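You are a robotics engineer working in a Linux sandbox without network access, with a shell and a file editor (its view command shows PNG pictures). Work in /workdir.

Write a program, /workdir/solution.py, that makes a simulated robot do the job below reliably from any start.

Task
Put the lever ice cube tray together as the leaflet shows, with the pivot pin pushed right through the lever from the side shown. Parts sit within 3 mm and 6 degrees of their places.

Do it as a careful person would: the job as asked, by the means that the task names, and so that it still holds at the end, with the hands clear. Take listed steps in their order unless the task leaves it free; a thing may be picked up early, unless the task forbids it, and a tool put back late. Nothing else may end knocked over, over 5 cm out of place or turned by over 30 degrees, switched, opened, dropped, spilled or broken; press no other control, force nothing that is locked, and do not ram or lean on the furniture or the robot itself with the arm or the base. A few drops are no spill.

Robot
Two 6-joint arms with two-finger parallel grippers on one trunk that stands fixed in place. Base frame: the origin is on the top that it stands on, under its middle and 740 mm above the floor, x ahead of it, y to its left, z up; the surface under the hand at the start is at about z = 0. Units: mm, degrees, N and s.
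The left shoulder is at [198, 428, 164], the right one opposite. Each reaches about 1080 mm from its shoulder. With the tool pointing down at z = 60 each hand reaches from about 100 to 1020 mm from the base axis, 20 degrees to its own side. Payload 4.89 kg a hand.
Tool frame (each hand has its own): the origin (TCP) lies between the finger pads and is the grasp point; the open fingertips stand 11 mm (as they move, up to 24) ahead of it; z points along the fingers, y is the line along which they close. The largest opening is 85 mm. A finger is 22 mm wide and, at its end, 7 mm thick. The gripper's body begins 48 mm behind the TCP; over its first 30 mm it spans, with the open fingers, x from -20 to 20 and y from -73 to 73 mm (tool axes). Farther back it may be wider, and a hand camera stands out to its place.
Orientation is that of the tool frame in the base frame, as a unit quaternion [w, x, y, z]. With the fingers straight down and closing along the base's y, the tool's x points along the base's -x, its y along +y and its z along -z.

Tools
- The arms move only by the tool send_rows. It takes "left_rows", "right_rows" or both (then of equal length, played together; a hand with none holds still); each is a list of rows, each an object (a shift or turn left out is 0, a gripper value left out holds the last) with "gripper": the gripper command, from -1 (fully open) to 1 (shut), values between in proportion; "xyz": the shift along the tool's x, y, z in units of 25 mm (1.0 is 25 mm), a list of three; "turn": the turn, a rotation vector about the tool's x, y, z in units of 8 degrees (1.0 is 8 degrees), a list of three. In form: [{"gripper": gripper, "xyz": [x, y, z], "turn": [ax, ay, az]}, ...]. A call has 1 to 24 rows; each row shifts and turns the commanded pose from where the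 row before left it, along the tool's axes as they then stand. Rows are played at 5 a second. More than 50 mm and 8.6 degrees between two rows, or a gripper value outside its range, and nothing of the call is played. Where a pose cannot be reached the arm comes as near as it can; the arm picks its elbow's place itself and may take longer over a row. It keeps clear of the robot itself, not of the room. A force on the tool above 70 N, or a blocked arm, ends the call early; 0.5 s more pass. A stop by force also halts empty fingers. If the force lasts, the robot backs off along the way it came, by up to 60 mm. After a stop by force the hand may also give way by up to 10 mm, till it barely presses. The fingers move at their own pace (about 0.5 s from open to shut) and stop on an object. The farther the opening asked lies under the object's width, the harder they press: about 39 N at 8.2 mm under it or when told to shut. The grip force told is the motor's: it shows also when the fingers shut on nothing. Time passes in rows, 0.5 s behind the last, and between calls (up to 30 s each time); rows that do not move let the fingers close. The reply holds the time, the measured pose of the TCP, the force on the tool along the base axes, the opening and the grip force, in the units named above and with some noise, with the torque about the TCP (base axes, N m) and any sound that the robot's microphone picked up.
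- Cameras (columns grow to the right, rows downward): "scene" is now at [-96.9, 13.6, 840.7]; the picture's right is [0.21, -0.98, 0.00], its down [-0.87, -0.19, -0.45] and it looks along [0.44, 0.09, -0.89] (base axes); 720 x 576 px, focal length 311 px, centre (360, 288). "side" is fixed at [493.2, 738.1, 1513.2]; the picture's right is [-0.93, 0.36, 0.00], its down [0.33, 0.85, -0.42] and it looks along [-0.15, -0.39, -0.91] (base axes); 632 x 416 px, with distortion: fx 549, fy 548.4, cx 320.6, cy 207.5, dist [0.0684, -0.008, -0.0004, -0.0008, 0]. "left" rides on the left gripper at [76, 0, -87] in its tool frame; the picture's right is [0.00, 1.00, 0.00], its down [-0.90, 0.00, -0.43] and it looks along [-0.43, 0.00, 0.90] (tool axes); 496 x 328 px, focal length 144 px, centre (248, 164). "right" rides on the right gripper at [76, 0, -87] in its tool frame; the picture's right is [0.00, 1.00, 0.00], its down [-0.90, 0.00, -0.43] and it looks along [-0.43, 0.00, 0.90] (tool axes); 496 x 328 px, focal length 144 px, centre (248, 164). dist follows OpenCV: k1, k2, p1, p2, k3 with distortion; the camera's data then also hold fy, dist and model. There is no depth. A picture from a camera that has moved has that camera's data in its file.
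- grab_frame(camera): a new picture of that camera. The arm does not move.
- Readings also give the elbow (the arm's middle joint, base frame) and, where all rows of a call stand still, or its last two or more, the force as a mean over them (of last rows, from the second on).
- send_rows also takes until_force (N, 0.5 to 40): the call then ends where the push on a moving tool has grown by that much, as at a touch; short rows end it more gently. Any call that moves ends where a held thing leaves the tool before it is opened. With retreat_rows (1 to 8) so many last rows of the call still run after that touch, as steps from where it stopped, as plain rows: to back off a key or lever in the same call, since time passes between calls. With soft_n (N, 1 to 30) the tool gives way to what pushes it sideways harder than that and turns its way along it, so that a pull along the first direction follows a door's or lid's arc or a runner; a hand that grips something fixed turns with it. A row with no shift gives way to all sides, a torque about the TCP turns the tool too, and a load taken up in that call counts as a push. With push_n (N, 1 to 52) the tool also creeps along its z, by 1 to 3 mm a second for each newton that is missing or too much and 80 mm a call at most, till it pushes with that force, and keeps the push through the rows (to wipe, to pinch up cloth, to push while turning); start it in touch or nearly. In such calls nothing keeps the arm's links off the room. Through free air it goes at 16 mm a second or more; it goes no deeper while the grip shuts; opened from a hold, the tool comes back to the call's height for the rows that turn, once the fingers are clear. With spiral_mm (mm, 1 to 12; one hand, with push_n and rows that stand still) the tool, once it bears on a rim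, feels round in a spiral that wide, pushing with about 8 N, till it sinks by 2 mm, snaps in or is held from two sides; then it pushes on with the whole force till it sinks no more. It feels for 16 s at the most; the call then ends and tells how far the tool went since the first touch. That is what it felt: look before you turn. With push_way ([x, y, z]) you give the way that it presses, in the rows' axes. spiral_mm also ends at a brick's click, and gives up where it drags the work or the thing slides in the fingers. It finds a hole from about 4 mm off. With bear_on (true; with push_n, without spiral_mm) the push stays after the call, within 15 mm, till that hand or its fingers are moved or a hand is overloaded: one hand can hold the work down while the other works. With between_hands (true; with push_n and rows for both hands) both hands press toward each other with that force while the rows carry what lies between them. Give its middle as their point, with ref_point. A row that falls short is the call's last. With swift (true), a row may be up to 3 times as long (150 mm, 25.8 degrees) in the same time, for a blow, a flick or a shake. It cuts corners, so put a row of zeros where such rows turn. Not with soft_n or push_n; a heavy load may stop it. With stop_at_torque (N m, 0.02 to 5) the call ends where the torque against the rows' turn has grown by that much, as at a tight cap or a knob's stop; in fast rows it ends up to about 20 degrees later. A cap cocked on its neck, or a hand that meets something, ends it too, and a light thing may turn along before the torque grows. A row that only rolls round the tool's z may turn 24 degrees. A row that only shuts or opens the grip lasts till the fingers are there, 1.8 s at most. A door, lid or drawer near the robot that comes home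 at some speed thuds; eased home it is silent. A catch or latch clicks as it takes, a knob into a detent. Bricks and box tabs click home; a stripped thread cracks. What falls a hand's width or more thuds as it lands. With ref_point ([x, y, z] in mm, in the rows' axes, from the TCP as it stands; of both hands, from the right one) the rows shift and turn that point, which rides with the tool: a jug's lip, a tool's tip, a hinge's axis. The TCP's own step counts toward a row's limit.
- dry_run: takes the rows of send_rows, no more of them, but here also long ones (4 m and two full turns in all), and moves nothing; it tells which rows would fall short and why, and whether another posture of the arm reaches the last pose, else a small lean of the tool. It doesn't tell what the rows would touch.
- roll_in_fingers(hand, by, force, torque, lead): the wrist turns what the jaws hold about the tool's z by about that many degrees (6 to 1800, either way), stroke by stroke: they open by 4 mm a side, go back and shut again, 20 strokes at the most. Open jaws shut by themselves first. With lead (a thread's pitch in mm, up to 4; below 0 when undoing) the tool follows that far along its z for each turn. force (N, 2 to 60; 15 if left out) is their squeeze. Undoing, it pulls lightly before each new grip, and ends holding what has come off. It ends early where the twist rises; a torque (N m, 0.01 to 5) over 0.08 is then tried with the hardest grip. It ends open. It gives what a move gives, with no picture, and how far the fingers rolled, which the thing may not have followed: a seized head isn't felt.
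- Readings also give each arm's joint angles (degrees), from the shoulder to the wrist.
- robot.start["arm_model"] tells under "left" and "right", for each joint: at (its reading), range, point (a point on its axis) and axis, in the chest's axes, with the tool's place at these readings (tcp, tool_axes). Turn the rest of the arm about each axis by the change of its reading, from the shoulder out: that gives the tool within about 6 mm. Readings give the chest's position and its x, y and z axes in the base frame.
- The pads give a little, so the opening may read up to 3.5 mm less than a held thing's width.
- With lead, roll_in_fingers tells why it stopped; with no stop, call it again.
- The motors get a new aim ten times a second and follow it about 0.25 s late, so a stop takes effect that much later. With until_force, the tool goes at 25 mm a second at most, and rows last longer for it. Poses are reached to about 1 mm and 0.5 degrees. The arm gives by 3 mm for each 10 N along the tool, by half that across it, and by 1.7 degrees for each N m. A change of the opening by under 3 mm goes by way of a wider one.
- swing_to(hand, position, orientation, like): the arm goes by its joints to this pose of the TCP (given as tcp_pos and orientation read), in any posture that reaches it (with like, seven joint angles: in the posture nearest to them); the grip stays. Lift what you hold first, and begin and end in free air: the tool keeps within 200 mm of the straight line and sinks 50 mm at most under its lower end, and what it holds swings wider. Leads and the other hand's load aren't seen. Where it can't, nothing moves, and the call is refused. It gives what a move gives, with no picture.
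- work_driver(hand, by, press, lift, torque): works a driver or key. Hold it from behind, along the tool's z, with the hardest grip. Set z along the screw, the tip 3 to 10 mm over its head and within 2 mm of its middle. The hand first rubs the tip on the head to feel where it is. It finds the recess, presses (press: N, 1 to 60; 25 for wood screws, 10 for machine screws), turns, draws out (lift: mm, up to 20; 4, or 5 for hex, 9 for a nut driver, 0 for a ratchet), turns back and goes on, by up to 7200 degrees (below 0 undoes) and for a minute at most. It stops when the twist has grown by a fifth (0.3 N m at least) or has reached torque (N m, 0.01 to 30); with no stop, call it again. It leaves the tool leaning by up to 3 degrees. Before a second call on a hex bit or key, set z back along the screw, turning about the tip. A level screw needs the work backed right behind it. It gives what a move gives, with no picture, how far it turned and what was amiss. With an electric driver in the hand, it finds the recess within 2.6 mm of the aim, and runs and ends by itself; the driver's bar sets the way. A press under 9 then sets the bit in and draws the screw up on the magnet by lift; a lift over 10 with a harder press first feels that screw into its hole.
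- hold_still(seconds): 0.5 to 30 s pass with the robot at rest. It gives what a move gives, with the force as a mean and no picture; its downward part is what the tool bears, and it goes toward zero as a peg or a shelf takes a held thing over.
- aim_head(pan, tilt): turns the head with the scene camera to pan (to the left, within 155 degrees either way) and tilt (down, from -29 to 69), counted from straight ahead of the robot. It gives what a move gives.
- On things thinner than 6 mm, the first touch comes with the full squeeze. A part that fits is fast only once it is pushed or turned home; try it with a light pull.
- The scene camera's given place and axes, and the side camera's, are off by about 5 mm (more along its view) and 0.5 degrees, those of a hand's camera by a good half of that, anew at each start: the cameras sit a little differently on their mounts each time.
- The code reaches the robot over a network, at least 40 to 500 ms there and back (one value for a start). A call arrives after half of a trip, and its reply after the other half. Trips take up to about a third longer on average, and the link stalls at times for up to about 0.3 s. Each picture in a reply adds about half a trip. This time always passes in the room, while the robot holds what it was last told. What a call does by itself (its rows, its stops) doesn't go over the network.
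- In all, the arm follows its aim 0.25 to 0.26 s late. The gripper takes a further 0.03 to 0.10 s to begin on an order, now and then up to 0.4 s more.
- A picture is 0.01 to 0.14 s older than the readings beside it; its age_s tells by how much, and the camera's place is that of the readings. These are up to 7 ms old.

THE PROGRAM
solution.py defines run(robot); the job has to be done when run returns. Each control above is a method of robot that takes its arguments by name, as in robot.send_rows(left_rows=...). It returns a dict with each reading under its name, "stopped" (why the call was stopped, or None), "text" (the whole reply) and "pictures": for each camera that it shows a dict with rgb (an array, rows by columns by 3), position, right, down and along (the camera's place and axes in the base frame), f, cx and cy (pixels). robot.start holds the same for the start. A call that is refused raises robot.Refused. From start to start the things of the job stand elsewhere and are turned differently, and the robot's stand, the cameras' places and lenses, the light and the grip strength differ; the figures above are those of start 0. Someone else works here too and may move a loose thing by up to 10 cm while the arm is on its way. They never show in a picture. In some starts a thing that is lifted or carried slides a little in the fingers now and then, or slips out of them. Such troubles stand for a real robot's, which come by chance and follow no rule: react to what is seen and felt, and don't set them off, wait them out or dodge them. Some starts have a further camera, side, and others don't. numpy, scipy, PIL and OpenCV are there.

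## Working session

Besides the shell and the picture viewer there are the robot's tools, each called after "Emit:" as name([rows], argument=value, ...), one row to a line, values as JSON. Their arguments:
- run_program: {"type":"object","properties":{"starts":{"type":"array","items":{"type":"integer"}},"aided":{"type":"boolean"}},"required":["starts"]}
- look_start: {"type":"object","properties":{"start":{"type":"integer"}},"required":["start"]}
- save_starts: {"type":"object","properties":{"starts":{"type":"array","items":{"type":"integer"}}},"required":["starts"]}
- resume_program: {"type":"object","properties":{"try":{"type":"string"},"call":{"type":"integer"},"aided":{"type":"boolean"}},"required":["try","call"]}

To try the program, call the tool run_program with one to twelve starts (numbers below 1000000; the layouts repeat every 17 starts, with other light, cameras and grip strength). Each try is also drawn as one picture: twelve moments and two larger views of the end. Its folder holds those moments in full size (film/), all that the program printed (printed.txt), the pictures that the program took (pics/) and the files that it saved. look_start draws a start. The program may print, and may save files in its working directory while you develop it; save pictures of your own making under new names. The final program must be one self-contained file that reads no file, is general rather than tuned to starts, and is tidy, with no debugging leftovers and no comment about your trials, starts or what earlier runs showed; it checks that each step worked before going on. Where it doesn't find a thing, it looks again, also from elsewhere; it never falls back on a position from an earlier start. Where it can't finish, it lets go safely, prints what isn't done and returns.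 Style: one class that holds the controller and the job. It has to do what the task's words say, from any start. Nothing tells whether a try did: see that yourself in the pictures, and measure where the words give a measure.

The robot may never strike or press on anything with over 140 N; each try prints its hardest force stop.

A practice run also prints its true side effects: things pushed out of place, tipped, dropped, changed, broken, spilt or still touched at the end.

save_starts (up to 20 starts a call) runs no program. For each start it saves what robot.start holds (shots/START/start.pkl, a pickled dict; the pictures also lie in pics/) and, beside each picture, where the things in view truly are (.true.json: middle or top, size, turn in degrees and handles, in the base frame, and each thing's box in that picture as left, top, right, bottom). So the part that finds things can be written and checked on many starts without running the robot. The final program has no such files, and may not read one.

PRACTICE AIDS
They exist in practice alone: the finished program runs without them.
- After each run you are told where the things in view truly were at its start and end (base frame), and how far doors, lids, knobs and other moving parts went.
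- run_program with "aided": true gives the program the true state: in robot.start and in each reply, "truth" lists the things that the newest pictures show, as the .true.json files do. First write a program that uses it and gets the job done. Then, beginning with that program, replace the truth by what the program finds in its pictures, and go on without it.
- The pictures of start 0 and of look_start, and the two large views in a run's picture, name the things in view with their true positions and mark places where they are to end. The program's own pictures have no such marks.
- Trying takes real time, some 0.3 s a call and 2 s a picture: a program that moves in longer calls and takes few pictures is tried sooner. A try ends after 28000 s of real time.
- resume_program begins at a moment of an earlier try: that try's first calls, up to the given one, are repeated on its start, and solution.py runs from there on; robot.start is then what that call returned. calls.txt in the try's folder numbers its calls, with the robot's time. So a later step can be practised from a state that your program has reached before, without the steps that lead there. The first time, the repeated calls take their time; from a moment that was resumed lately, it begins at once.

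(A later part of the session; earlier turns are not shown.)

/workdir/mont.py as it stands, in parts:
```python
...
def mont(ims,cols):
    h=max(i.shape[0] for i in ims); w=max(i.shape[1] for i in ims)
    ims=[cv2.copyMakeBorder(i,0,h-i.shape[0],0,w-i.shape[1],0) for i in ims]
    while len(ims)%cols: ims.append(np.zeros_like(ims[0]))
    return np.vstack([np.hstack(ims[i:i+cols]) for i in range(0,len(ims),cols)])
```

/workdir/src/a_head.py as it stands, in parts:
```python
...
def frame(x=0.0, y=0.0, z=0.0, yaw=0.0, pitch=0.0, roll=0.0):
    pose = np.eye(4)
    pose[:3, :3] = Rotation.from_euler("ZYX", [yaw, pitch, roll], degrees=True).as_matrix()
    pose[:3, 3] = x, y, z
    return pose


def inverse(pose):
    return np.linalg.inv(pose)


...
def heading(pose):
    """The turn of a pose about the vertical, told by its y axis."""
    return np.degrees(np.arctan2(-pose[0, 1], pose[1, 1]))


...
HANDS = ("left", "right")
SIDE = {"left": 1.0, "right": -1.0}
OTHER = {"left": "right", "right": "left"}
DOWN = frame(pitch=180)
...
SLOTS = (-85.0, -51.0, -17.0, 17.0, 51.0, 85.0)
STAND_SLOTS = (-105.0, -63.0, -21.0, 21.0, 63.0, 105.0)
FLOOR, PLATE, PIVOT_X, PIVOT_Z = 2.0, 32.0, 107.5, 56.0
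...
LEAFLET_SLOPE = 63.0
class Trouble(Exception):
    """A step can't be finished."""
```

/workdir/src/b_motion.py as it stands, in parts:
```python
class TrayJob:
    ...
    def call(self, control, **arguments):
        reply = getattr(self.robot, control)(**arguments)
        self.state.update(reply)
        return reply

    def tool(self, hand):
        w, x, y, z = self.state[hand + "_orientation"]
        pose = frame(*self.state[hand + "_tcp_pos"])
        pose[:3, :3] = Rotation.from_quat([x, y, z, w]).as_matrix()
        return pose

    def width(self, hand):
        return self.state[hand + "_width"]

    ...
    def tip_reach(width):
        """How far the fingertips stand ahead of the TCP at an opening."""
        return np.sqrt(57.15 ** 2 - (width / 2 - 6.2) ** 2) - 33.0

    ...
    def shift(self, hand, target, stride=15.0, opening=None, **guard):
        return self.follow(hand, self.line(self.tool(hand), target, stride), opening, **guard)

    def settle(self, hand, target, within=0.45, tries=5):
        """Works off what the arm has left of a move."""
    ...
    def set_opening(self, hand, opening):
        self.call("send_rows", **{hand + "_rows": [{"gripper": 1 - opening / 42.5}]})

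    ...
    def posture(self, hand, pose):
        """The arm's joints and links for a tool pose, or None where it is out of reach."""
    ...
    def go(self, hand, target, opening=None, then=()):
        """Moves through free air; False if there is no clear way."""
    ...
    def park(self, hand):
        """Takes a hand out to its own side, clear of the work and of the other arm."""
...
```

```bash
cd /workdir && cat src/collect.py && ls runs runs/010_start11 && cat mont.py rect.py
```

```text
    def snap(self, hand, tag):
        r = self.call('grab_frame', camera=hand)
        self.saved.append(dict(tag=tag, hand=hand, pic=r['pictures'][hand], tool=self.tool(hand), width=self.width(hand), truth=r.get('truth')))
        for t in r.get('truth') or []: self.learn(t)
    def learn(self, t):
        n={'ice cube pan':'pan','slotted spine':'spine','link rail':'rail','pivot pin':'pin'}.get(t['name'],t['name'])
        x,y,_=t['centre']; T=frame(x,y,t['foot_top_z'][0],t['yaw'])
        if n=='divider': return
        if n=='pin': T=T@frame(yaw=90)@frame(-4)
        if n=='leaflet': T=T@frame(yaw=90)@frame(-96)@frame(yaw=180,pitch=LEAFLET_SLOPE)
        self.known[n]=T
    def collect(self):
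        import pickle
        self.saved=[]
        for t in self.robot.start['truth']: self.learn(t)
        for h in HANDS:
            T=self.tool(h); T[2,3]=340; self.shift(h,T,30)
        self.park('left')
        for h in ('right','left'):
            s=SIDE[h]
            for x,y,yaw in ((400,330,90),(400,20,90),(300,100,180),(380,250,-20)):
                if self.go(h, frame(x,s*y,330,-s*yaw)@DOWN, 0): self.snap(h,'over')
                else: print('no overview',h,x,y)
            pan=self.known['pan']
            for yaw,z,lean,off in ((0,240,0,0),(90,190,0,25),(180,190,0,-30),(270,240,-15,0)):
                T=pan@frame(yaw=yaw)@frame(-off,0,z,0,lean)@DOWN@frame(*-CAMERA[:3,3])
                if self.go(h,T,85): self.snap(h,'cal')
                else: print('no cal',h,yaw)
            for n,z in ((('spine',100),('rail',95),('lever',85),('pin',75)) if h=='right' else (('divider stand',115),)):
              for x in ((0,) if h=='right' else (105,-21)):
                for flip,lean in [(f,l) for l in (0,15,-15,30,-30,40,-40) for f in (180,0)]:
                    if n not in self.known: break
                    T=self.known[n]@frame(x,0,0,flip+(90 if h=='left' else 0))@frame(0,0,z-24-self.known[n][2,3],0,lean)@DOWN@frame(0,0,-24)
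                    if self.go(h,T,70): self.snap(h,n); break
                else: print('no hover',n)
            self.park(h)
        pickle.dump(self.saved,open('snaps.pkl','wb'))
def run(robot):
    TrayJob(robot).collect()
runs:
002_start4
003_start11
004_start11
005_start11
006_start11
007_start11
008_start11
009_start11
010_start11
010_start3

runs/010_start11:
calls.txt
film
film.png
pics
printed.txt
snaps.pkl
solution.py
import sys,pickle,cv2,numpy as np
def mont(ims,cols):
    h=max(i.shape[0] for i in ims); w=max(i.shape[1] for i in ims)
    ims=[cv2.copyMakeBorder(i,0,h-i.shape[0],0,w-i.shape[1],0) for i in ims]
    while len(ims)%cols: ims.append(np.zeros_like(ims[0]))
    return np.vstack([np.hstack(ims[i:i+cols]) for i in range(0,len(ims),cols)])
import pickle,cv2,numpy as np
from scipy.spatial.transform import Rotation as Rot
from mont import mont
from base import Rz,Rx,Ry
X=np.array([0.789,-0.161,5.301,-0.317,-0.564,0.042])
def camR(p):
    R=np.array([p['right'],p['down'],p['along']]).T
    u,_,v=np.linalg.svd(R); return u@v
def proj(s,P):
    p=s['pic']; R=camR(p); o=p['position']+R@X[:3]; R=R@Rot.from_rotvec(X[3:],degrees=True).as_matrix()
    c=(P-o)@R
    return c[...,:2]/c[...,2:]*p['f']+[p['cx']-.5,p['cy']-.5]
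def rect(s,c,R,axes,fixed,ur,vr,k=10,gain=1.3):
    u=np.arange(ur[0],ur[1],1/k); v=np.arange(vr[1],vr[0],-1/k)
    U,V=np.meshgrid(u,v); P=np.full(U.shape+(3,),float(fixed)); P[...,axes[0]]=U; P[...,axes[1]]=V
    uv=proj(s,P@R.T+c).astype('f4')
    im=cv2.remap(s['pic']['rgb'][...,::-1].copy(),uv[...,0],uv[...,1],cv2.INTER_CUBIC)
    im=np.clip(im*gain,0,255).astype('uint8'); ov=im.copy()
    for a in range(int(np.ceil(ur[0]/5))*5,int(ur[1]),5):
        x=int(round((a-ur[0])*k)); cv2.line(ov,(x,0),(x,9999),(0,255,0),1)
        if a%10==0: cv2.putText(im,str(a),(x+2,12),0,.45,(0,255,255)); cv2.putText(ov,str(a),(x+2,12),0,.45,(0,255,255))
    for a in range(int(np.ceil(vr[0]/5))*5,int(vr[1]),5):
        y=int(round((vr[1]-a)*k)); cv2.line(ov,(0,y),(9999,y),(0,255,0),1)
        if a%10==0: cv2.putText(im,str(a),(2,y-2),0,.45,(0,255,255)); cv2.putText(ov,str(a),(2,y-2),0,.45,(0,255,255))
    return cv2.addWeighted(im,.75,ov,.25,0)
A=pickle.load(open('runs/003_start11/snaps.pkl','rb')); B=pickle.load(open('runs/004_start11/snaps.pkl','rb'))
bias=np.array([0,0,0])
if __name__=='__main__':
    sp=np.array([486,-425,5.]); R=Rz(-94)
    a=rect(A[3],sp,R,(0,2),-1.2,(40,128),(-4,66))
    b=rect(A[1],sp,R,(0,2),-1.2,(-128,-40),(-4,66))
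    dv=np.array([351,114,5.]); R=Rz(-119)
    c=rect(A[17],dv,R,(1,2),1.2,(-55,55),(-4,54),8)
    pn=np.array([196,-126,0.]); R=Rz(-72)
    d=rect(A[19],pn,R,(1,2),-113,(-22,22),(-4,44),10)
    e=rect(A[19],pn,R,(1,2),-123,(-22,22),(-4,44),10)
    cv2.imwrite('v/a.png',np.vstack([mont([b,a],2),mont([c,mont([d,e],2)],2)]))
```

```bash
cd /workdir && cat > show.py <<'E'
import sys,pickle,cv2,numpy as np
from mont import mont
S=pickle.load(open(sys.argv[1]+'/snaps.pkl','rb'))
idx=[int(a) for a in sys.argv[3:]] or range(len(S))
ims=[]
for i in idx:
    s=S[i]; im=s['pic']['rgb'][...,::-1].copy()
    cv2.putText(im,f"{i} {s['hand'][0]} {s['tag']}",(4,14),0,.5,(0,255,255)); ims.append(im)
cv2.imwrite('v/a.png',mont(ims,int(sys.argv[2])))
print(len(S))
E
python show.py runs/010_start11 4; cat runs/010_start11/printed.txt | head -30
```

```text
21
no cal left 270
```

View /workdir/v/a.png

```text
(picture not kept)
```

```bash
cd /workdir && python - <<'E'
import pickle
S=pickle.load(open('runs/010_start11/snaps.pkl','rb'))
for t in S[2]['truth']: print(t)
print(S[2]['pic'].keys())
E
cat runs/010_start11/calls.txt | cut -c1-200 | head -12; wc -l runs/010_start11/calls.txt; tail -2 runs/010_start11/calls.txt | cut -c1-200
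```

```text
{'name': 'ice cube pan', 'centre': [196.0, -126.0, 19.0], 'size': [250.0, 104.0, 38.0], 'yaw': -72.0, 'tilt': 0, 'foot_top_z': [0.0, 38.0]}
{'name': 'slotted spine', 'centre': [486.0, -425.0, 36.0], 'size': [242.0, 3.0, 62.0], 'yaw': -94.0, 'tilt': 0, 'foot_top_z': [5.0, 67.0]}
{'name': 'divider', 'centre': [452.0, 298.0, 29.0], 'size': [3.0, 95.0, 48.0], 'yaw': -119.0, 'tilt': 0, 'foot_top_z': [5.0, 53.0]}
{'name': 'divider', 'centre': [432.0, 261.0, 29.0], 'size': [3.0, 95.0, 48.0], 'yaw': -119.0, 'tilt': 0, 'foot_top_z': [5.0, 53.0]}
{'name': 'divider', 'centre': [412.0, 224.0, 29.0], 'size': [3.0, 95.0, 48.0], 'yaw': -119.0, 'tilt': 0, 'foot_top_z': [5.0, 53.0]}
{'name': 'divider', 'centre': [391.0, 188.0, 29.0], 'size': [3.0, 95.0, 48.0], 'yaw': -119.0, 'tilt': 0, 'foot_top_z': [5.0, 53.0]}
{'name': 'divider', 'centre': [371.0, 151.0, 29.0], 'size': [3.0, 95.0, 48.0], 'yaw': -119.0, 'tilt': 0, 'foot_top_z': [5.0, 53.0]}
{'name': 'divider', 'centre': [351.0, 114.0, 29.0], 'size': [3.0, 95.0, 48.0], 'yaw': -119.0, 'tilt': 0, 'foot_top_z': [5.0, 53.0]}
{'name': 'link rail', 'centre': [384.0, -355.0, 18.0], 'size': [192.0, 30.0, 11.0], 'yaw': -101.0, 'tilt': 0, 'foot_top_z': [12.0, 23.0]}
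{'name': 'lever', 'centre': [260.0, -394.0, 10.0], 'size': [206.0, 30.0, 19.0], 'yaw': -74.0, 'tilt': 0, 'foot_top_z': [0.0, 19.0]}
{'name': 'pivot pin', 'centre': [457.0, -126.0, 7.0], 'size': [15.0, 15.0, 40.0], 'yaw': -89.0, 'tilt': 90, 'foot_top_z': [0.0, 15.0]}
{'name': 'rail rest', 'centre': [384.0, -355.0, 6.0], 'size': [146.0, 50.0, 12.0], 'yaw': -101.0, 'tilt': 0, 'foot_top_z': [0.0, 12.0]}
dict_keys(['position', 'right', 'down', 'along', 'f', 'cx', 'cy', 'age_s', 'rgb'])
1 1.6 s send_rows
2 3.0 s send_rows
3 3.3 s dry_run
4 8.7 s send_rows
5 9.1 s dry_run
6 12.5 s send_rows
7 12.8 s grab_frame
8 13.2 s dry_run
9 16.2 s send_rows
10 16.5 s grab_frame
11 17.0 s dry_run
12 20.4 s send_rows
75 runs/010_start11/calls.txt
74 119.2 s dry_run
75 123.8 s send_rows
```

```bash
cd /workdir && cat > lay.py <<'E'
import json,glob,numpy as np
for s in range(17):
    T={}
    for f in sorted(glob.glob(f'shots/{s}/pics/*.true.json')):
        d=json.load(open(f))
        d=d if isinstance(d,list) else d.get('things',d)
        for t in d: T.setdefault(t['name'],t)
    print(s,' | '.join(f"{n[:9]} {t['centre'][0]:.0f},{t['centre'][1]:.0f},{t['yaw']:.0f}" for n,t in sorted(T.items()) if n not in('divider','spine stand','rail rest')))
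E
python lay.py
```

```text
0 divider s 364,440,-59 | ice cube  280,109,66 | leaflet 603,229,-93 | lever 143,-196,136 | link rail 282,-216,-97 | pivot pin 444,-24,-107 | slotted s 504,-207,-117
1 ice cube  231,40,-49 | leaflet 595,-62,-90 | lever 144,-189,134 | link rail 301,-212,-77 | pivot pin 451,12,-77 | slotted s 435,-297,-77
2 divider s 286,334,-88 | ice cube  218,-10,6 | leaflet 652,-95,-75 | lever 106,-209,-149 | link rail 350,-306,-97 | pivot pin 442,-25,-73 | slotted s 442,-345,-91
3 divider s 367,212,-86 | ice cube  375,-15,-169 | leaflet 657,-47,-99 | lever 191,-496,-101 | link rail 339,-429,-114 | pivot pin 414,-250,-70 | slotted s 469,-449,-77
4 divider s 265,262,-116 | ice cube  241,-33,107 | leaflet 662,-72,-95 | lever 303,-335,-81 | link rail 384,-313,-88 | pivot pin 286,-198,-95 | slotted s 467,-288,-90
5 ice cube  201,-99,29 | leaflet 665,37,-91 | lever 192,-307,157 | link rail 366,-326,-65 | pivot pin 479,-89,-121 | slotted s 493,-401,-72
6 divider s 306,309,-59 | ice cube  275,28,177 | leaflet 558,-58,-80 | lever 72,-253,-161 | link rail 279,-217,-88 | pivot pin 368,-77,-54 | slotted s 378,-330,-81
7 divider s 240,328,-118 | ice cube  336,40,-13 | leaflet 645,59,-76 | lever 112,-233,40 | link rail 259,-309,-88 | pivot pin 338,-87,-97 | slotted s 366,-237,-119
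8 divider s 414,295,-110 | ice cube  267,-46,-93 | leaflet 682,-76,-82 | lever 226,-288,18 | link rail 381,-249,-85 | pivot pin 394,-71,-66 | slotted s 488,-332,-113
9 ice cube  185,119,71 | leaflet 648,89,-83 | lever 164,-235,-104 | link rail 339,-102,-82 | pivot pin 384,84,-83 | slotted s 424,-206,-98
10 ice cube  171,146,-174 | leaflet 653,151,-107 | lever 120,-164,-94 | link rail 240,-194,-72 | pivot pin 391,-25,-93 | slotted s 404,-266,-65
11 divider s 402,206,-119 | ice cube  196,-126,-72 | leaflet 670,-233,-103 | lever 260,-394,-74 | link rail 384,-355,-101 | pivot pin 457,-126,-89 | slotted s 486,-425,-94
12 ice cube  224,4,-89 | leaflet 591,-6,-88 | lever -8,-258,-22 | link rail 218,-297,-112 | pivot pin 323,-17,-100 | slotted s 398,-301,-72
13 divider s 272,342,-65 | ice cube  253,-10,60 | leaflet 651,-7,-104 | lever 163,-261,-21 | link rail 383,-278,-96 | pivot pin 447,-91,-62 | slotted s 455,-297,-89
14 divider s 314,367,-62 | ice cube  251,18,-98 | leaflet 587,122,-76 | lever 47,-212,32 | link rail 235,-284,-96 | pivot pin 391,19,-102 | slotted s 332,-325,-102
15 divider s 329,454,-110 | ice cube  195,63,9 | leaflet 574,222,-74 | lever 50,-151,37 | link rail 261,-131,-73 | pivot pin 364,171,-65 | slotted s 384,-104,-95
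16 divider s 321,167,-75 | ice cube  280,-67,-169 | leaflet 669,-121,-87 | lever 228,-357,-71 | link rail 375,-356,-93 | pivot pin 313,-244,-93 | slotted s 457,-397,-86
```

```bash
cd /workdir && ls v | head -50; python - <<'E'
import pickle,glob
for f in sorted(glob.glob('runs/00*/snaps.pkl')):
    S=pickle.load(open(f,'rb')); print(f,len(S),[s.get('tag') for s in S])
E
```

```text
a.png
b.png
m1.png
m2.png
runs/002_start4/snaps.pkl 18 ['leaf200_-150', 'leaf200_-50', 'leaf200_50', 'leaf200_150', 'leaf75_150', 'leaf75_50', 'leaf75_-50', 'leaf75_-150', 'slotted spine_hi', 'slotted spine', 'link rail_hi', 'link rail', 'lever_hi', 'lever', 'pivot pin_hi', 'pivot pin', 'ice cube pan_hi', 'ice cube pan']
runs/003_start11/snaps.pkl 24 ['spine_far', 'spine_side-80', 'spine_side0', 'spine_side90', 'spine_top90', 'spine_top0', 'spine_top-80', 'rail_top-60', 'rail_top60', 'lever_top70', 'lever_top-70', 'pan_top115', 'pan_top-115', 'pin_top', 'pin_side', 'div_top', 'div_face', 'div_face2', 'pan_end0', 'pan_end', 'rail_end', 'lever_side0', 'lever_side-70', 'lever_side80']
runs/004_start11/snaps.pkl 35 ['cal', 'cal', 'cal', 'cal', 'cal', 'cal', 'cal', 'cal', 'cal', 'cal', 'cal', 'cal', 'rail_top', 'rail_top', 'lever_top', 'lever_top', 'lever_top', 'open-1', 'open-0.5', 'open0', 'open0.5', 'open0.8', 'open1', 'lever_held', 'lever_held2', 'lever_end', 'lever_end2', 'lever_end3', 'lever_under', 'link rail_held', 'link rail_held2', 'link rail_end', 'link rail_end2', 'link rail_end3', 'link rail_under']
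runs/005_start11/snaps.pkl 28 ['lever_grip', 'lever_held', 'lever_side', 'lever_side', 'lever_side', 'lever_under', 'lever_under', 'lever_under', 'lever_end', 'lever_put', 'link rail_grip', 'link rail_held', 'link rail_side', 'link rail_under', 'link rail_end', 'link rail_put', 'divider_grip', 'divider_held', 'divider_side', 'divider_under', 'divider_end', 'divider_put', 'pivot pin_grip', 'pivot pin_held', 'pivot pin_side', 'pivot pin_under', 'pivot pin_end', 'pivot pin_put']
runs/007_start11/snaps.pkl 13 ['lean_grip', 'lean_held', 'lean_held2', 'lever_grip', 'lever_held', 'lever_side', 'lever_side', 'lever_side', 'lever_under', 'lever_under', 'lever_under', 'lever_end', 'lever_held']
runs/009_start11/snaps.pkl 13 ['lean_grip', 'lean_held', 'lean_held2', 'lever_grip', 'lever_held', 'lever_side', 'lever_side', 'lever_side', 'lever_under', 'lever_under', 'lever_under', 'lever_end', 'lever_held']
```

```bash
cd /workdir && python - <<'E'
import pickle,cv2,numpy as np
from mont import mont
S=pickle.load(open('runs/005_start11/snaps.pkl','rb'))
A=pickle.load(open('runs/003_start11/snaps.pkl','rb'))
ims=[]
for s in [S[16],S[17],S[18],S[19],A[16],A[17]]:
    im=cv2.resize(s['pic']['rgb'][...,::-1],None,fx=1.8,fy=1.8,interpolation=cv2.INTER_CUBIC)
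    im=(255*(im/255.)**.75).astype('uint8')
    cv2.putText(im,s['tag'],(4,14),0,.5,(0,255,255)); ims.append(im)
cv2.imwrite('v/a.png',mont(ims,2))
E
```

```text
(no output)
```

View /workdir/v/a.png

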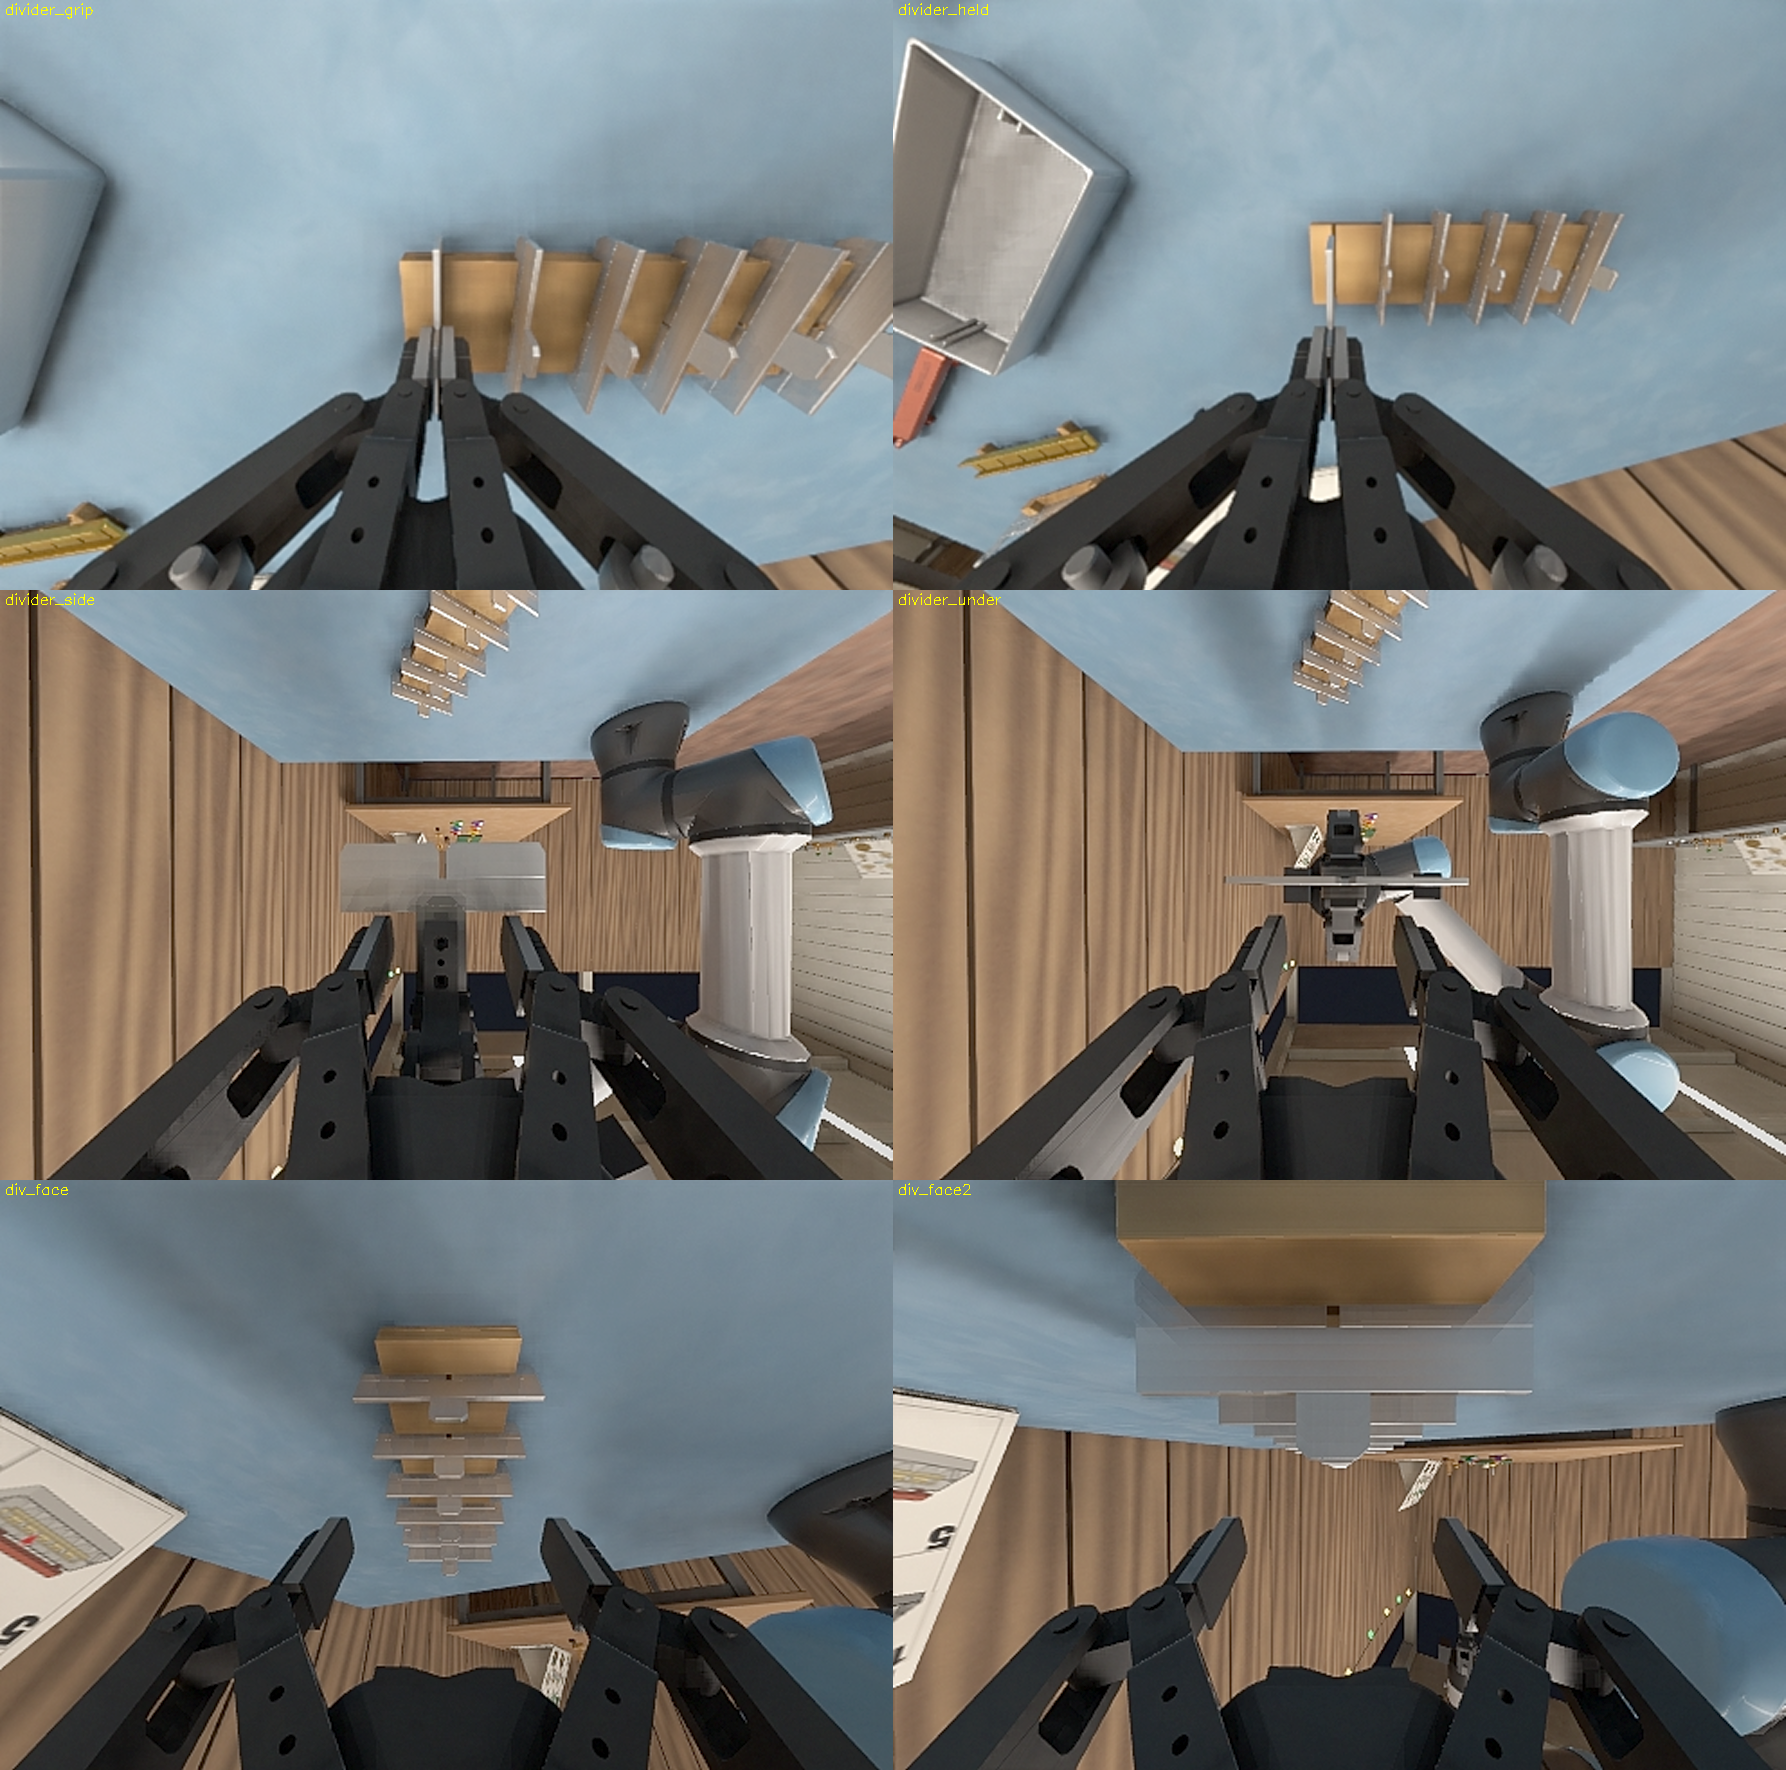

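```bash
cd /workdir && python - <<'E'
import pickle,cv2,numpy as np
S=pickle.load(open('runs/005_start11/snaps.pkl','rb'))
im=S[18]['pic']['rgb'][130:200,180:312,::-1]
cv2.imwrite('v/a.png',cv2.resize(im,None,fx=10,fy=10,interpolation=cv2.INTER_CUBIC))
E
```

```text
(no output)
```

View /workdir/v/a.png

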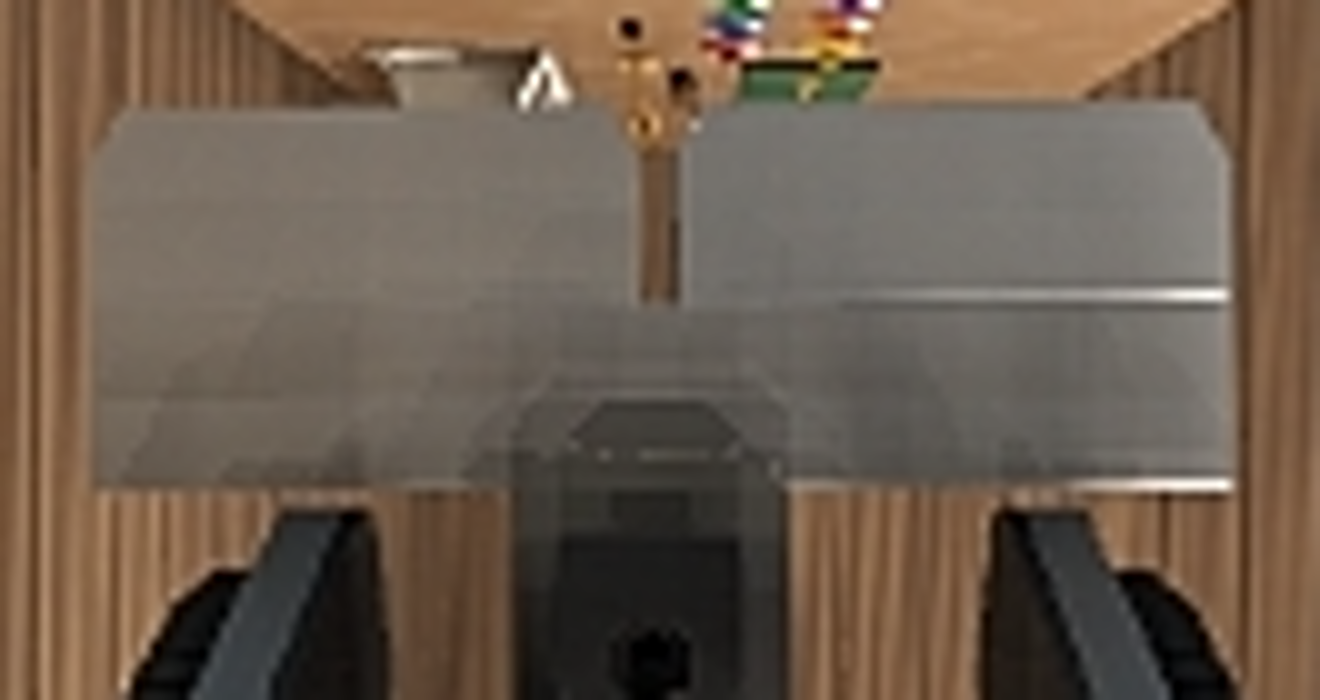

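```bash
cd /workdir && cat > src/proto.py <<'E'
    def snap(self, hand, tag):
        r = self.call('grab_frame', camera=hand)
        self.saved.append(dict(tag=tag, hand=hand, pic=r['pictures'][hand], tool=self.tool(hand), width=self.width(hand), truth=r.get('truth')))
        self.learn(r.get('truth') or [])
    def learn(self, truth):
        d=[]
        for t in truth:
            n={'ice cube pan':'pan','slotted spine':'spine','link rail':'rail','pivot pin':'pin'}.get(t['name'],t['name'])
            x,y,_=t['centre']; T=frame(x,y,t['foot_top_z'][0],t['yaw'])
            if n=='divider': d.append(T@frame(yaw=90)); continue
            if n=='pin': T=T@frame(yaw=90)@frame(-4)
            if n=='leaflet': T=T@frame(yaw=90)@frame(-96)@frame(yaw=180,pitch=LEAFLET_SLOPE)
            self.true[n]=T
            if n not in self.taken: self.known[n]=T
        if d: self.divs=d
    def say(self,h,tag,target=None):
        s=self.state; T=self.tool(h)
        off='' if target is None else np.round((inverse(target)@T)[:3,3],1)
        print(f"{s['t']:.0f} {tag}: off {off} F {np.round(np.array(s[h+'_ft_force'])@T[:3,:3],1)} M {s[h+'_torque']} w {self.width(h)} g {s[h+'_grasp_force']} stop {str(s['stopped'])[:40]} snd {s.get('sound')}")
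    def grips(self,name):
        z,w,offs={'spine':(12,2.6,(0,)),'divider':(33.5,2.6,(0,)),'rail':(1,30,(0,)),'lever':(3,22,(0,30,-30,60,-60)),'pin':(1,15,(-16,))}[name]
        for lean in (0,10,-10,20,-20,30,-30,40,-40):
            for off in offs:
                for flip in (180,0):
                    yield frame(off,0,z+11*abs(np.sin(np.radians(lean))),flip,lean)@DOWN@frame(z=-self.tip_reach(w)),w
    def move_part(self,hand,name,find,seats,lift,enter):
        up=lambda d,T: frame(z=d)@T
        for G,w in self.grips(name):
            opening=w+28
            P=find()@G
            if not any(self.posture(hand,S@G) and self.posture(hand,up(enter+40,S@G)) for S in seats()): continue
            if self.go(hand,up(55,P),opening,then=[P,up(lift,P)]): break
        else: raise Trouble('no grip '+name)
        self.snap(hand,name+' hover')
        P=find()@G
        self.shift(hand,up(30,P)); self.settle(hand,up(30,P))
        self.shift(hand,P,6,until_force=8); self.settle(hand,P); self.say(hand,name+' down',P)
        self.set_opening(hand,0); self.say(hand,name+' grip',P)
        self.snap(hand,name+' grip')
        self.taken.add(name); self.known.pop(name,None)
        self.load[hand]=SimpleNamespace(name=name,grip=inverse(G))
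        self.shift(hand,up(lift,P),8); self.say(hand,name+' lifted')
        self.snap(hand,name+' lifted')
        for k,S in enumerate(seats()):
            if self.go(hand,up(enter+35,S@G),then=[S@G]): break
        else: raise Trouble('no way '+name)
        self.say(hand,name+' carried')
        self.snap(hand,name+' over')
        S=seats()[k]@G
        if name=='pin':
            A=seats()[k]@frame(-32)@G
            self.shift(hand,up(30,A)); self.snap(hand,'pin high'); self.shift(hand,A,8,until_force=6); self.settle(hand,A); self.snap(hand,'pin level')
            for d in (24,20,16,12,8,4,2,0,-1):
                stop=self.shift(hand,seats()[k]@frame(-d)@G,2,until_force=6); self.say(hand,f'pin {d}',S)
                if stop: break
        else:
            self.shift(hand,up(enter+5,S)); self.settle(hand,up(enter+5,S)); self.snap(hand,name+' near')
            self.shift(hand,up(-2,S),3,until_force=10); self.say(hand,name+' in',S)
        self.call('hold_still',seconds=.5); self.say(hand,name+' rest',S)
        self.snap(hand,name+' in')
        self.set_opening(hand,w+10); self.load[hand]=None; self.say(hand,name+' open',S)
        self.shift(hand,up(70,self.tool(hand)),10); self.snap(hand,name+' done')
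        print('   pan',np.round(self.known['pan'][:2,3]),round(heading(self.known['pan'])))
        return k
    def job(self):
        self.true={}; self.taken=set(); self.divs=[]
        self.learn(self.robot.start['truth'])
        for h in HANDS:
            T=self.tool(h); T[2,3]=340; self.shift(h,T,30)
        for h in ('left','right'):
            self.park(OTHER[h])
            s=SIDE[h]
            for x,y,yaw in ((330,130,180),(360,200,60)):
                if self.go(h, frame(x,s*y,330,-s*yaw)@DOWN, 0): self.snap(h,'over')
                else: print('no overview',h,x,y)
        pan=lambda: self.known['pan']
        first=0 if np.cos(np.radians(heading(pan())+45))>0 else 180
        turns=(first,first+180)
        k=self.move_part('right','spine',lambda:self.known['spine'],lambda:[pan()@frame(0,0,FLOOR,a) for a in turns],40,36)
        tray=lambda: pan()@frame(yaw=turns[k])
        self.tray_height=64
        self.park('right')
        stand=self.known['divider stand']
        for slot,src in zip(SLOTS,STAND_SLOTS):
            def find():
                T=self.known['divider stand']@frame(src,0,5,90)
                d=min(self.divs,key=lambda D:np.linalg.norm((D-T)[:3,3]))
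                return d if np.linalg.norm((d-T)[:3,3])<5 else T
            self.move_part('left','divider',find,lambda:[tray()@frame(slot,0,FLOOR,a) for a in (90,-90)],52,36)
        self.park('left')
        self.move_part('right','rail',lambda:self.known['rail'],lambda:[tray()@frame(0,0,34,a) for a in (0,180)],40,17)
        self.move_part('right','lever',lambda:self.known['lever'],lambda:[tray()@frame(15.5,0,45)],40,18)
        self.move_part('right','pin',lambda:self.known['pin'],lambda:[tray()@frame(PIVOT_X,-7,PIVOT_Z-7.5,90)],70,20)
        self.park('right')
def run(robot):
    import pickle
    j=TrayJob(robot); j.saved=[]
    try: j.job()
    except Trouble as e: print('trouble',e)
    finally: pickle.dump(j.saved,open('snaps.pkl','wb'))
E
cat src/a_head.py src/b_motion.py src/proto.py > solution.py; python -c "import solution"
```

```text
(no output)
```

Emit:
run_program(starts=[21], aided=true)

```text
start 21: the program ran to its end; ended at 457 s after 367 calls; force stops 0; side effects: cube divider5 is still touched; cube spine is still touched; picture: runs/011_start21/film.png
truly, at the start (base frame, mm): ice cube pan middle [241.0, -33.0, 19.0], turned 107.0 degrees; slotted spine middle [467.0, -288.0, 36.0], turned -90.0 degrees; divider middle [312.0, 356.0, 29.0], turned -116.0 degrees; divider middle [293.0, 319.0, 29.0], turned -116.0 degrees; divider middle [275.0, 281.0, 29.0], turned -116.0 degrees; divider middle [256.0, 243.0, 29.0], turned -116.0 degrees; divider middle [237.0, 205.0, 29.0], turned -116.0 degrees; divider middle [219.0, 168.0, 29.0], turned -116.0 degrees; link rail middle [384.0, -313.0, 18.0], turned -88.0 degrees; lever middle [303.0, -335.0, 10.0], turned -81.0 degrees; pivot pin middle [286.0,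 -198.0, 7.0], turned -95.0 degrees; leaflet middle [662.0, -72.0, 133.0], turned -95.0 degrees; spine stand middle [467.0, -288.0, 8.0], turned -90.0 degrees; rail rest middle [384.0, -313.0, 6.0], turned -88.0 degrees
truly, at the end (base frame, mm): ice cube pan middle [244.0, -38.0, 19.0], turned 107.0 degrees; slotted spine middle [192.0, 827.0, 297.0], turned -30.0 degrees; divider middle [119.0, 869.0, 287.0], turned -30.0 degrees; divider middle [149.0, 852.0, 288.0], turned -30.0 degrees; divider middle [178.0, 835.0, 289.0], turned -30.0 degrees; divider middle [207.0, 818.0, 289.0], turned -30.0 degrees; divider middle [236.0, 801.0, 290.0], turned -30.0 degrees; divider middle [266.0, 785.0, 292.0], turned -30.0 degrees; link rail middle [243.0, -38.0, 10.0], turned -73.0 degrees; lever middle [249.0, -53.0, 33.0], turned -72.0 degrees; pivot pin middle [245.0, -149.0, 24.0], turned -61.0 degrees
None snd None
378 rail open: off [-0.2  0.8  1.7] F [-0.3 -0.3 -0.5] M [-0.01, 0.01, 0.0] w 40.0 g 0.1 stop None snd None
   pan [244. -38.] 107
396 lever down: off [-0.3  0.5  0.9] F [ 0.3 -0.5  1.8] M [-0.02, 0.01, 0.01] w 49.9 g 0.1 stop None snd None
397 lever grip: off [-0.2  0.3  0.9] F [0.2 0.6 0.1] M [-0.08, -0.01, 0.0] w 22.0 g 36.8 stop None snd None
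399 lever lifted: off  F [0.8 0.3 1.1] M [-0.01, -0.01, -0.02] w 22.0 g 36.1 stop None snd None
403 lever carried: off  F [-0.1 -0.1  2.4] M [-0.01, -0.02, -0.01] w 22.0 g 37.2 stop None snd None
411 lever in: off [ 0.3 -0.1  2. ] F [-0.3 -0.1  2. ] M [0.03, -0.01, -0.02] w 22.0 g 37.5 stop None snd None
412 lever rest: off [ 0.3 -0.1  1.8] F [0.  0.2 1.5] M [-0.03, 0.0, -0.04] w 22.0 g 36.9 stop None snd None
413 lever open: off [ 0.3 -0.1  1.8] F [-0.2 -0.1  0.5] M [-0.01, 0.02, 0.05] w 31.8 g 0.1 stop None snd None
   pan [244. -38.] 107
425 pin down: off [ 0.2  0.2 -0.3] F [-0.   0.4  0.6] M [-0.01, -0.03, 0.0] w 42.9 g 0.1 stop None snd None
426 pin grip: off [ 0.2  0.2 -0.2] F [ 0.   0.1 -0.2] M [0.01, 0.04, -0.02] w 14.7 g 36.6 stop None snd None
429 pin lifted: off  F [-0.8 -0.5  0.7] M [-0.03, -0.03, 0.03] w 14.7 g 36.3 stop None snd None
431 pin carried: off  F [ 0.1 -0.9 -0.4] M [0.0, -0.01, -0.03] w 14.7 g 37.0 stop None snd None
439 pin 24: off [20.9 -0.2 12.5] F [ 0.6 -0.4 -0.2] M [0.02, 0.0, -0.02] w 14.7 g 36.8 stop None snd None
440 pin 20: off [18.   0.4  9.8] F [ 0.2  0.4 -0.4] M [-0.02, -0.02, -0.02] w 14.7 g 37.1 stop None snd None
441 pin 16: off [13.  -0.2  8.1] F [-0.2 -0.3  0.5] M [0.02, 0.02, -0.02] w 14.7 g 36.8 stop None snd None
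442 pin 12: off [10.6  0.1  6.5] F [0.1 0.3 0.5] M [0.0, 0.02, -0.01] w 14.7 g 36.9 stop None snd None
443 pin 8: off [6.6 0.  4.5] F [0.6 0.2 0. ] M [-0.01, 0.0, -0.02] w 14.7 g 36.7 stop None snd None
445 pin 4: off [3.4 0.5 1. ] F [-0.1  0.5 -0.2] M [0.0, 0.0, -0.02] w 14.7 g 37.0 stop None snd None
445 pin 2: off [ 1.9 -0.2  1.2] F [ 0.1 -0.   0.4] M [0.0, -0.01, 0.02] w 14.7 g 36.5 stop None snd None
446 pin 0: off [-0.1 -0.1 -0. ] F [-0.4 -0.6 -0.5] M [0.03, 0.02, 0.0] w 14.7 g 36.8 stop None snd None
447 pin -1: off [-1.5 -0.3 -0.5] F [0.7 0.1 0.6] M [-0.01, -0.03, -0.03] w 14.7 g 36.9 stop None snd None
448 pin rest: off [-1.4 -0.3 -0.4] F [-0.  -0.4 -1.2] M [0.01, 0.02, 0.03] w 14.7 g 36.9 stop None snd None
449 pin open: off [-1.2 -0.3 -0.8] F [ 0.5 -0.5  0.1] M [-0.02, 0.01, -0.03] w 24.9 g 0.1 stop None snd None
   pan [244. -38.] 107
```

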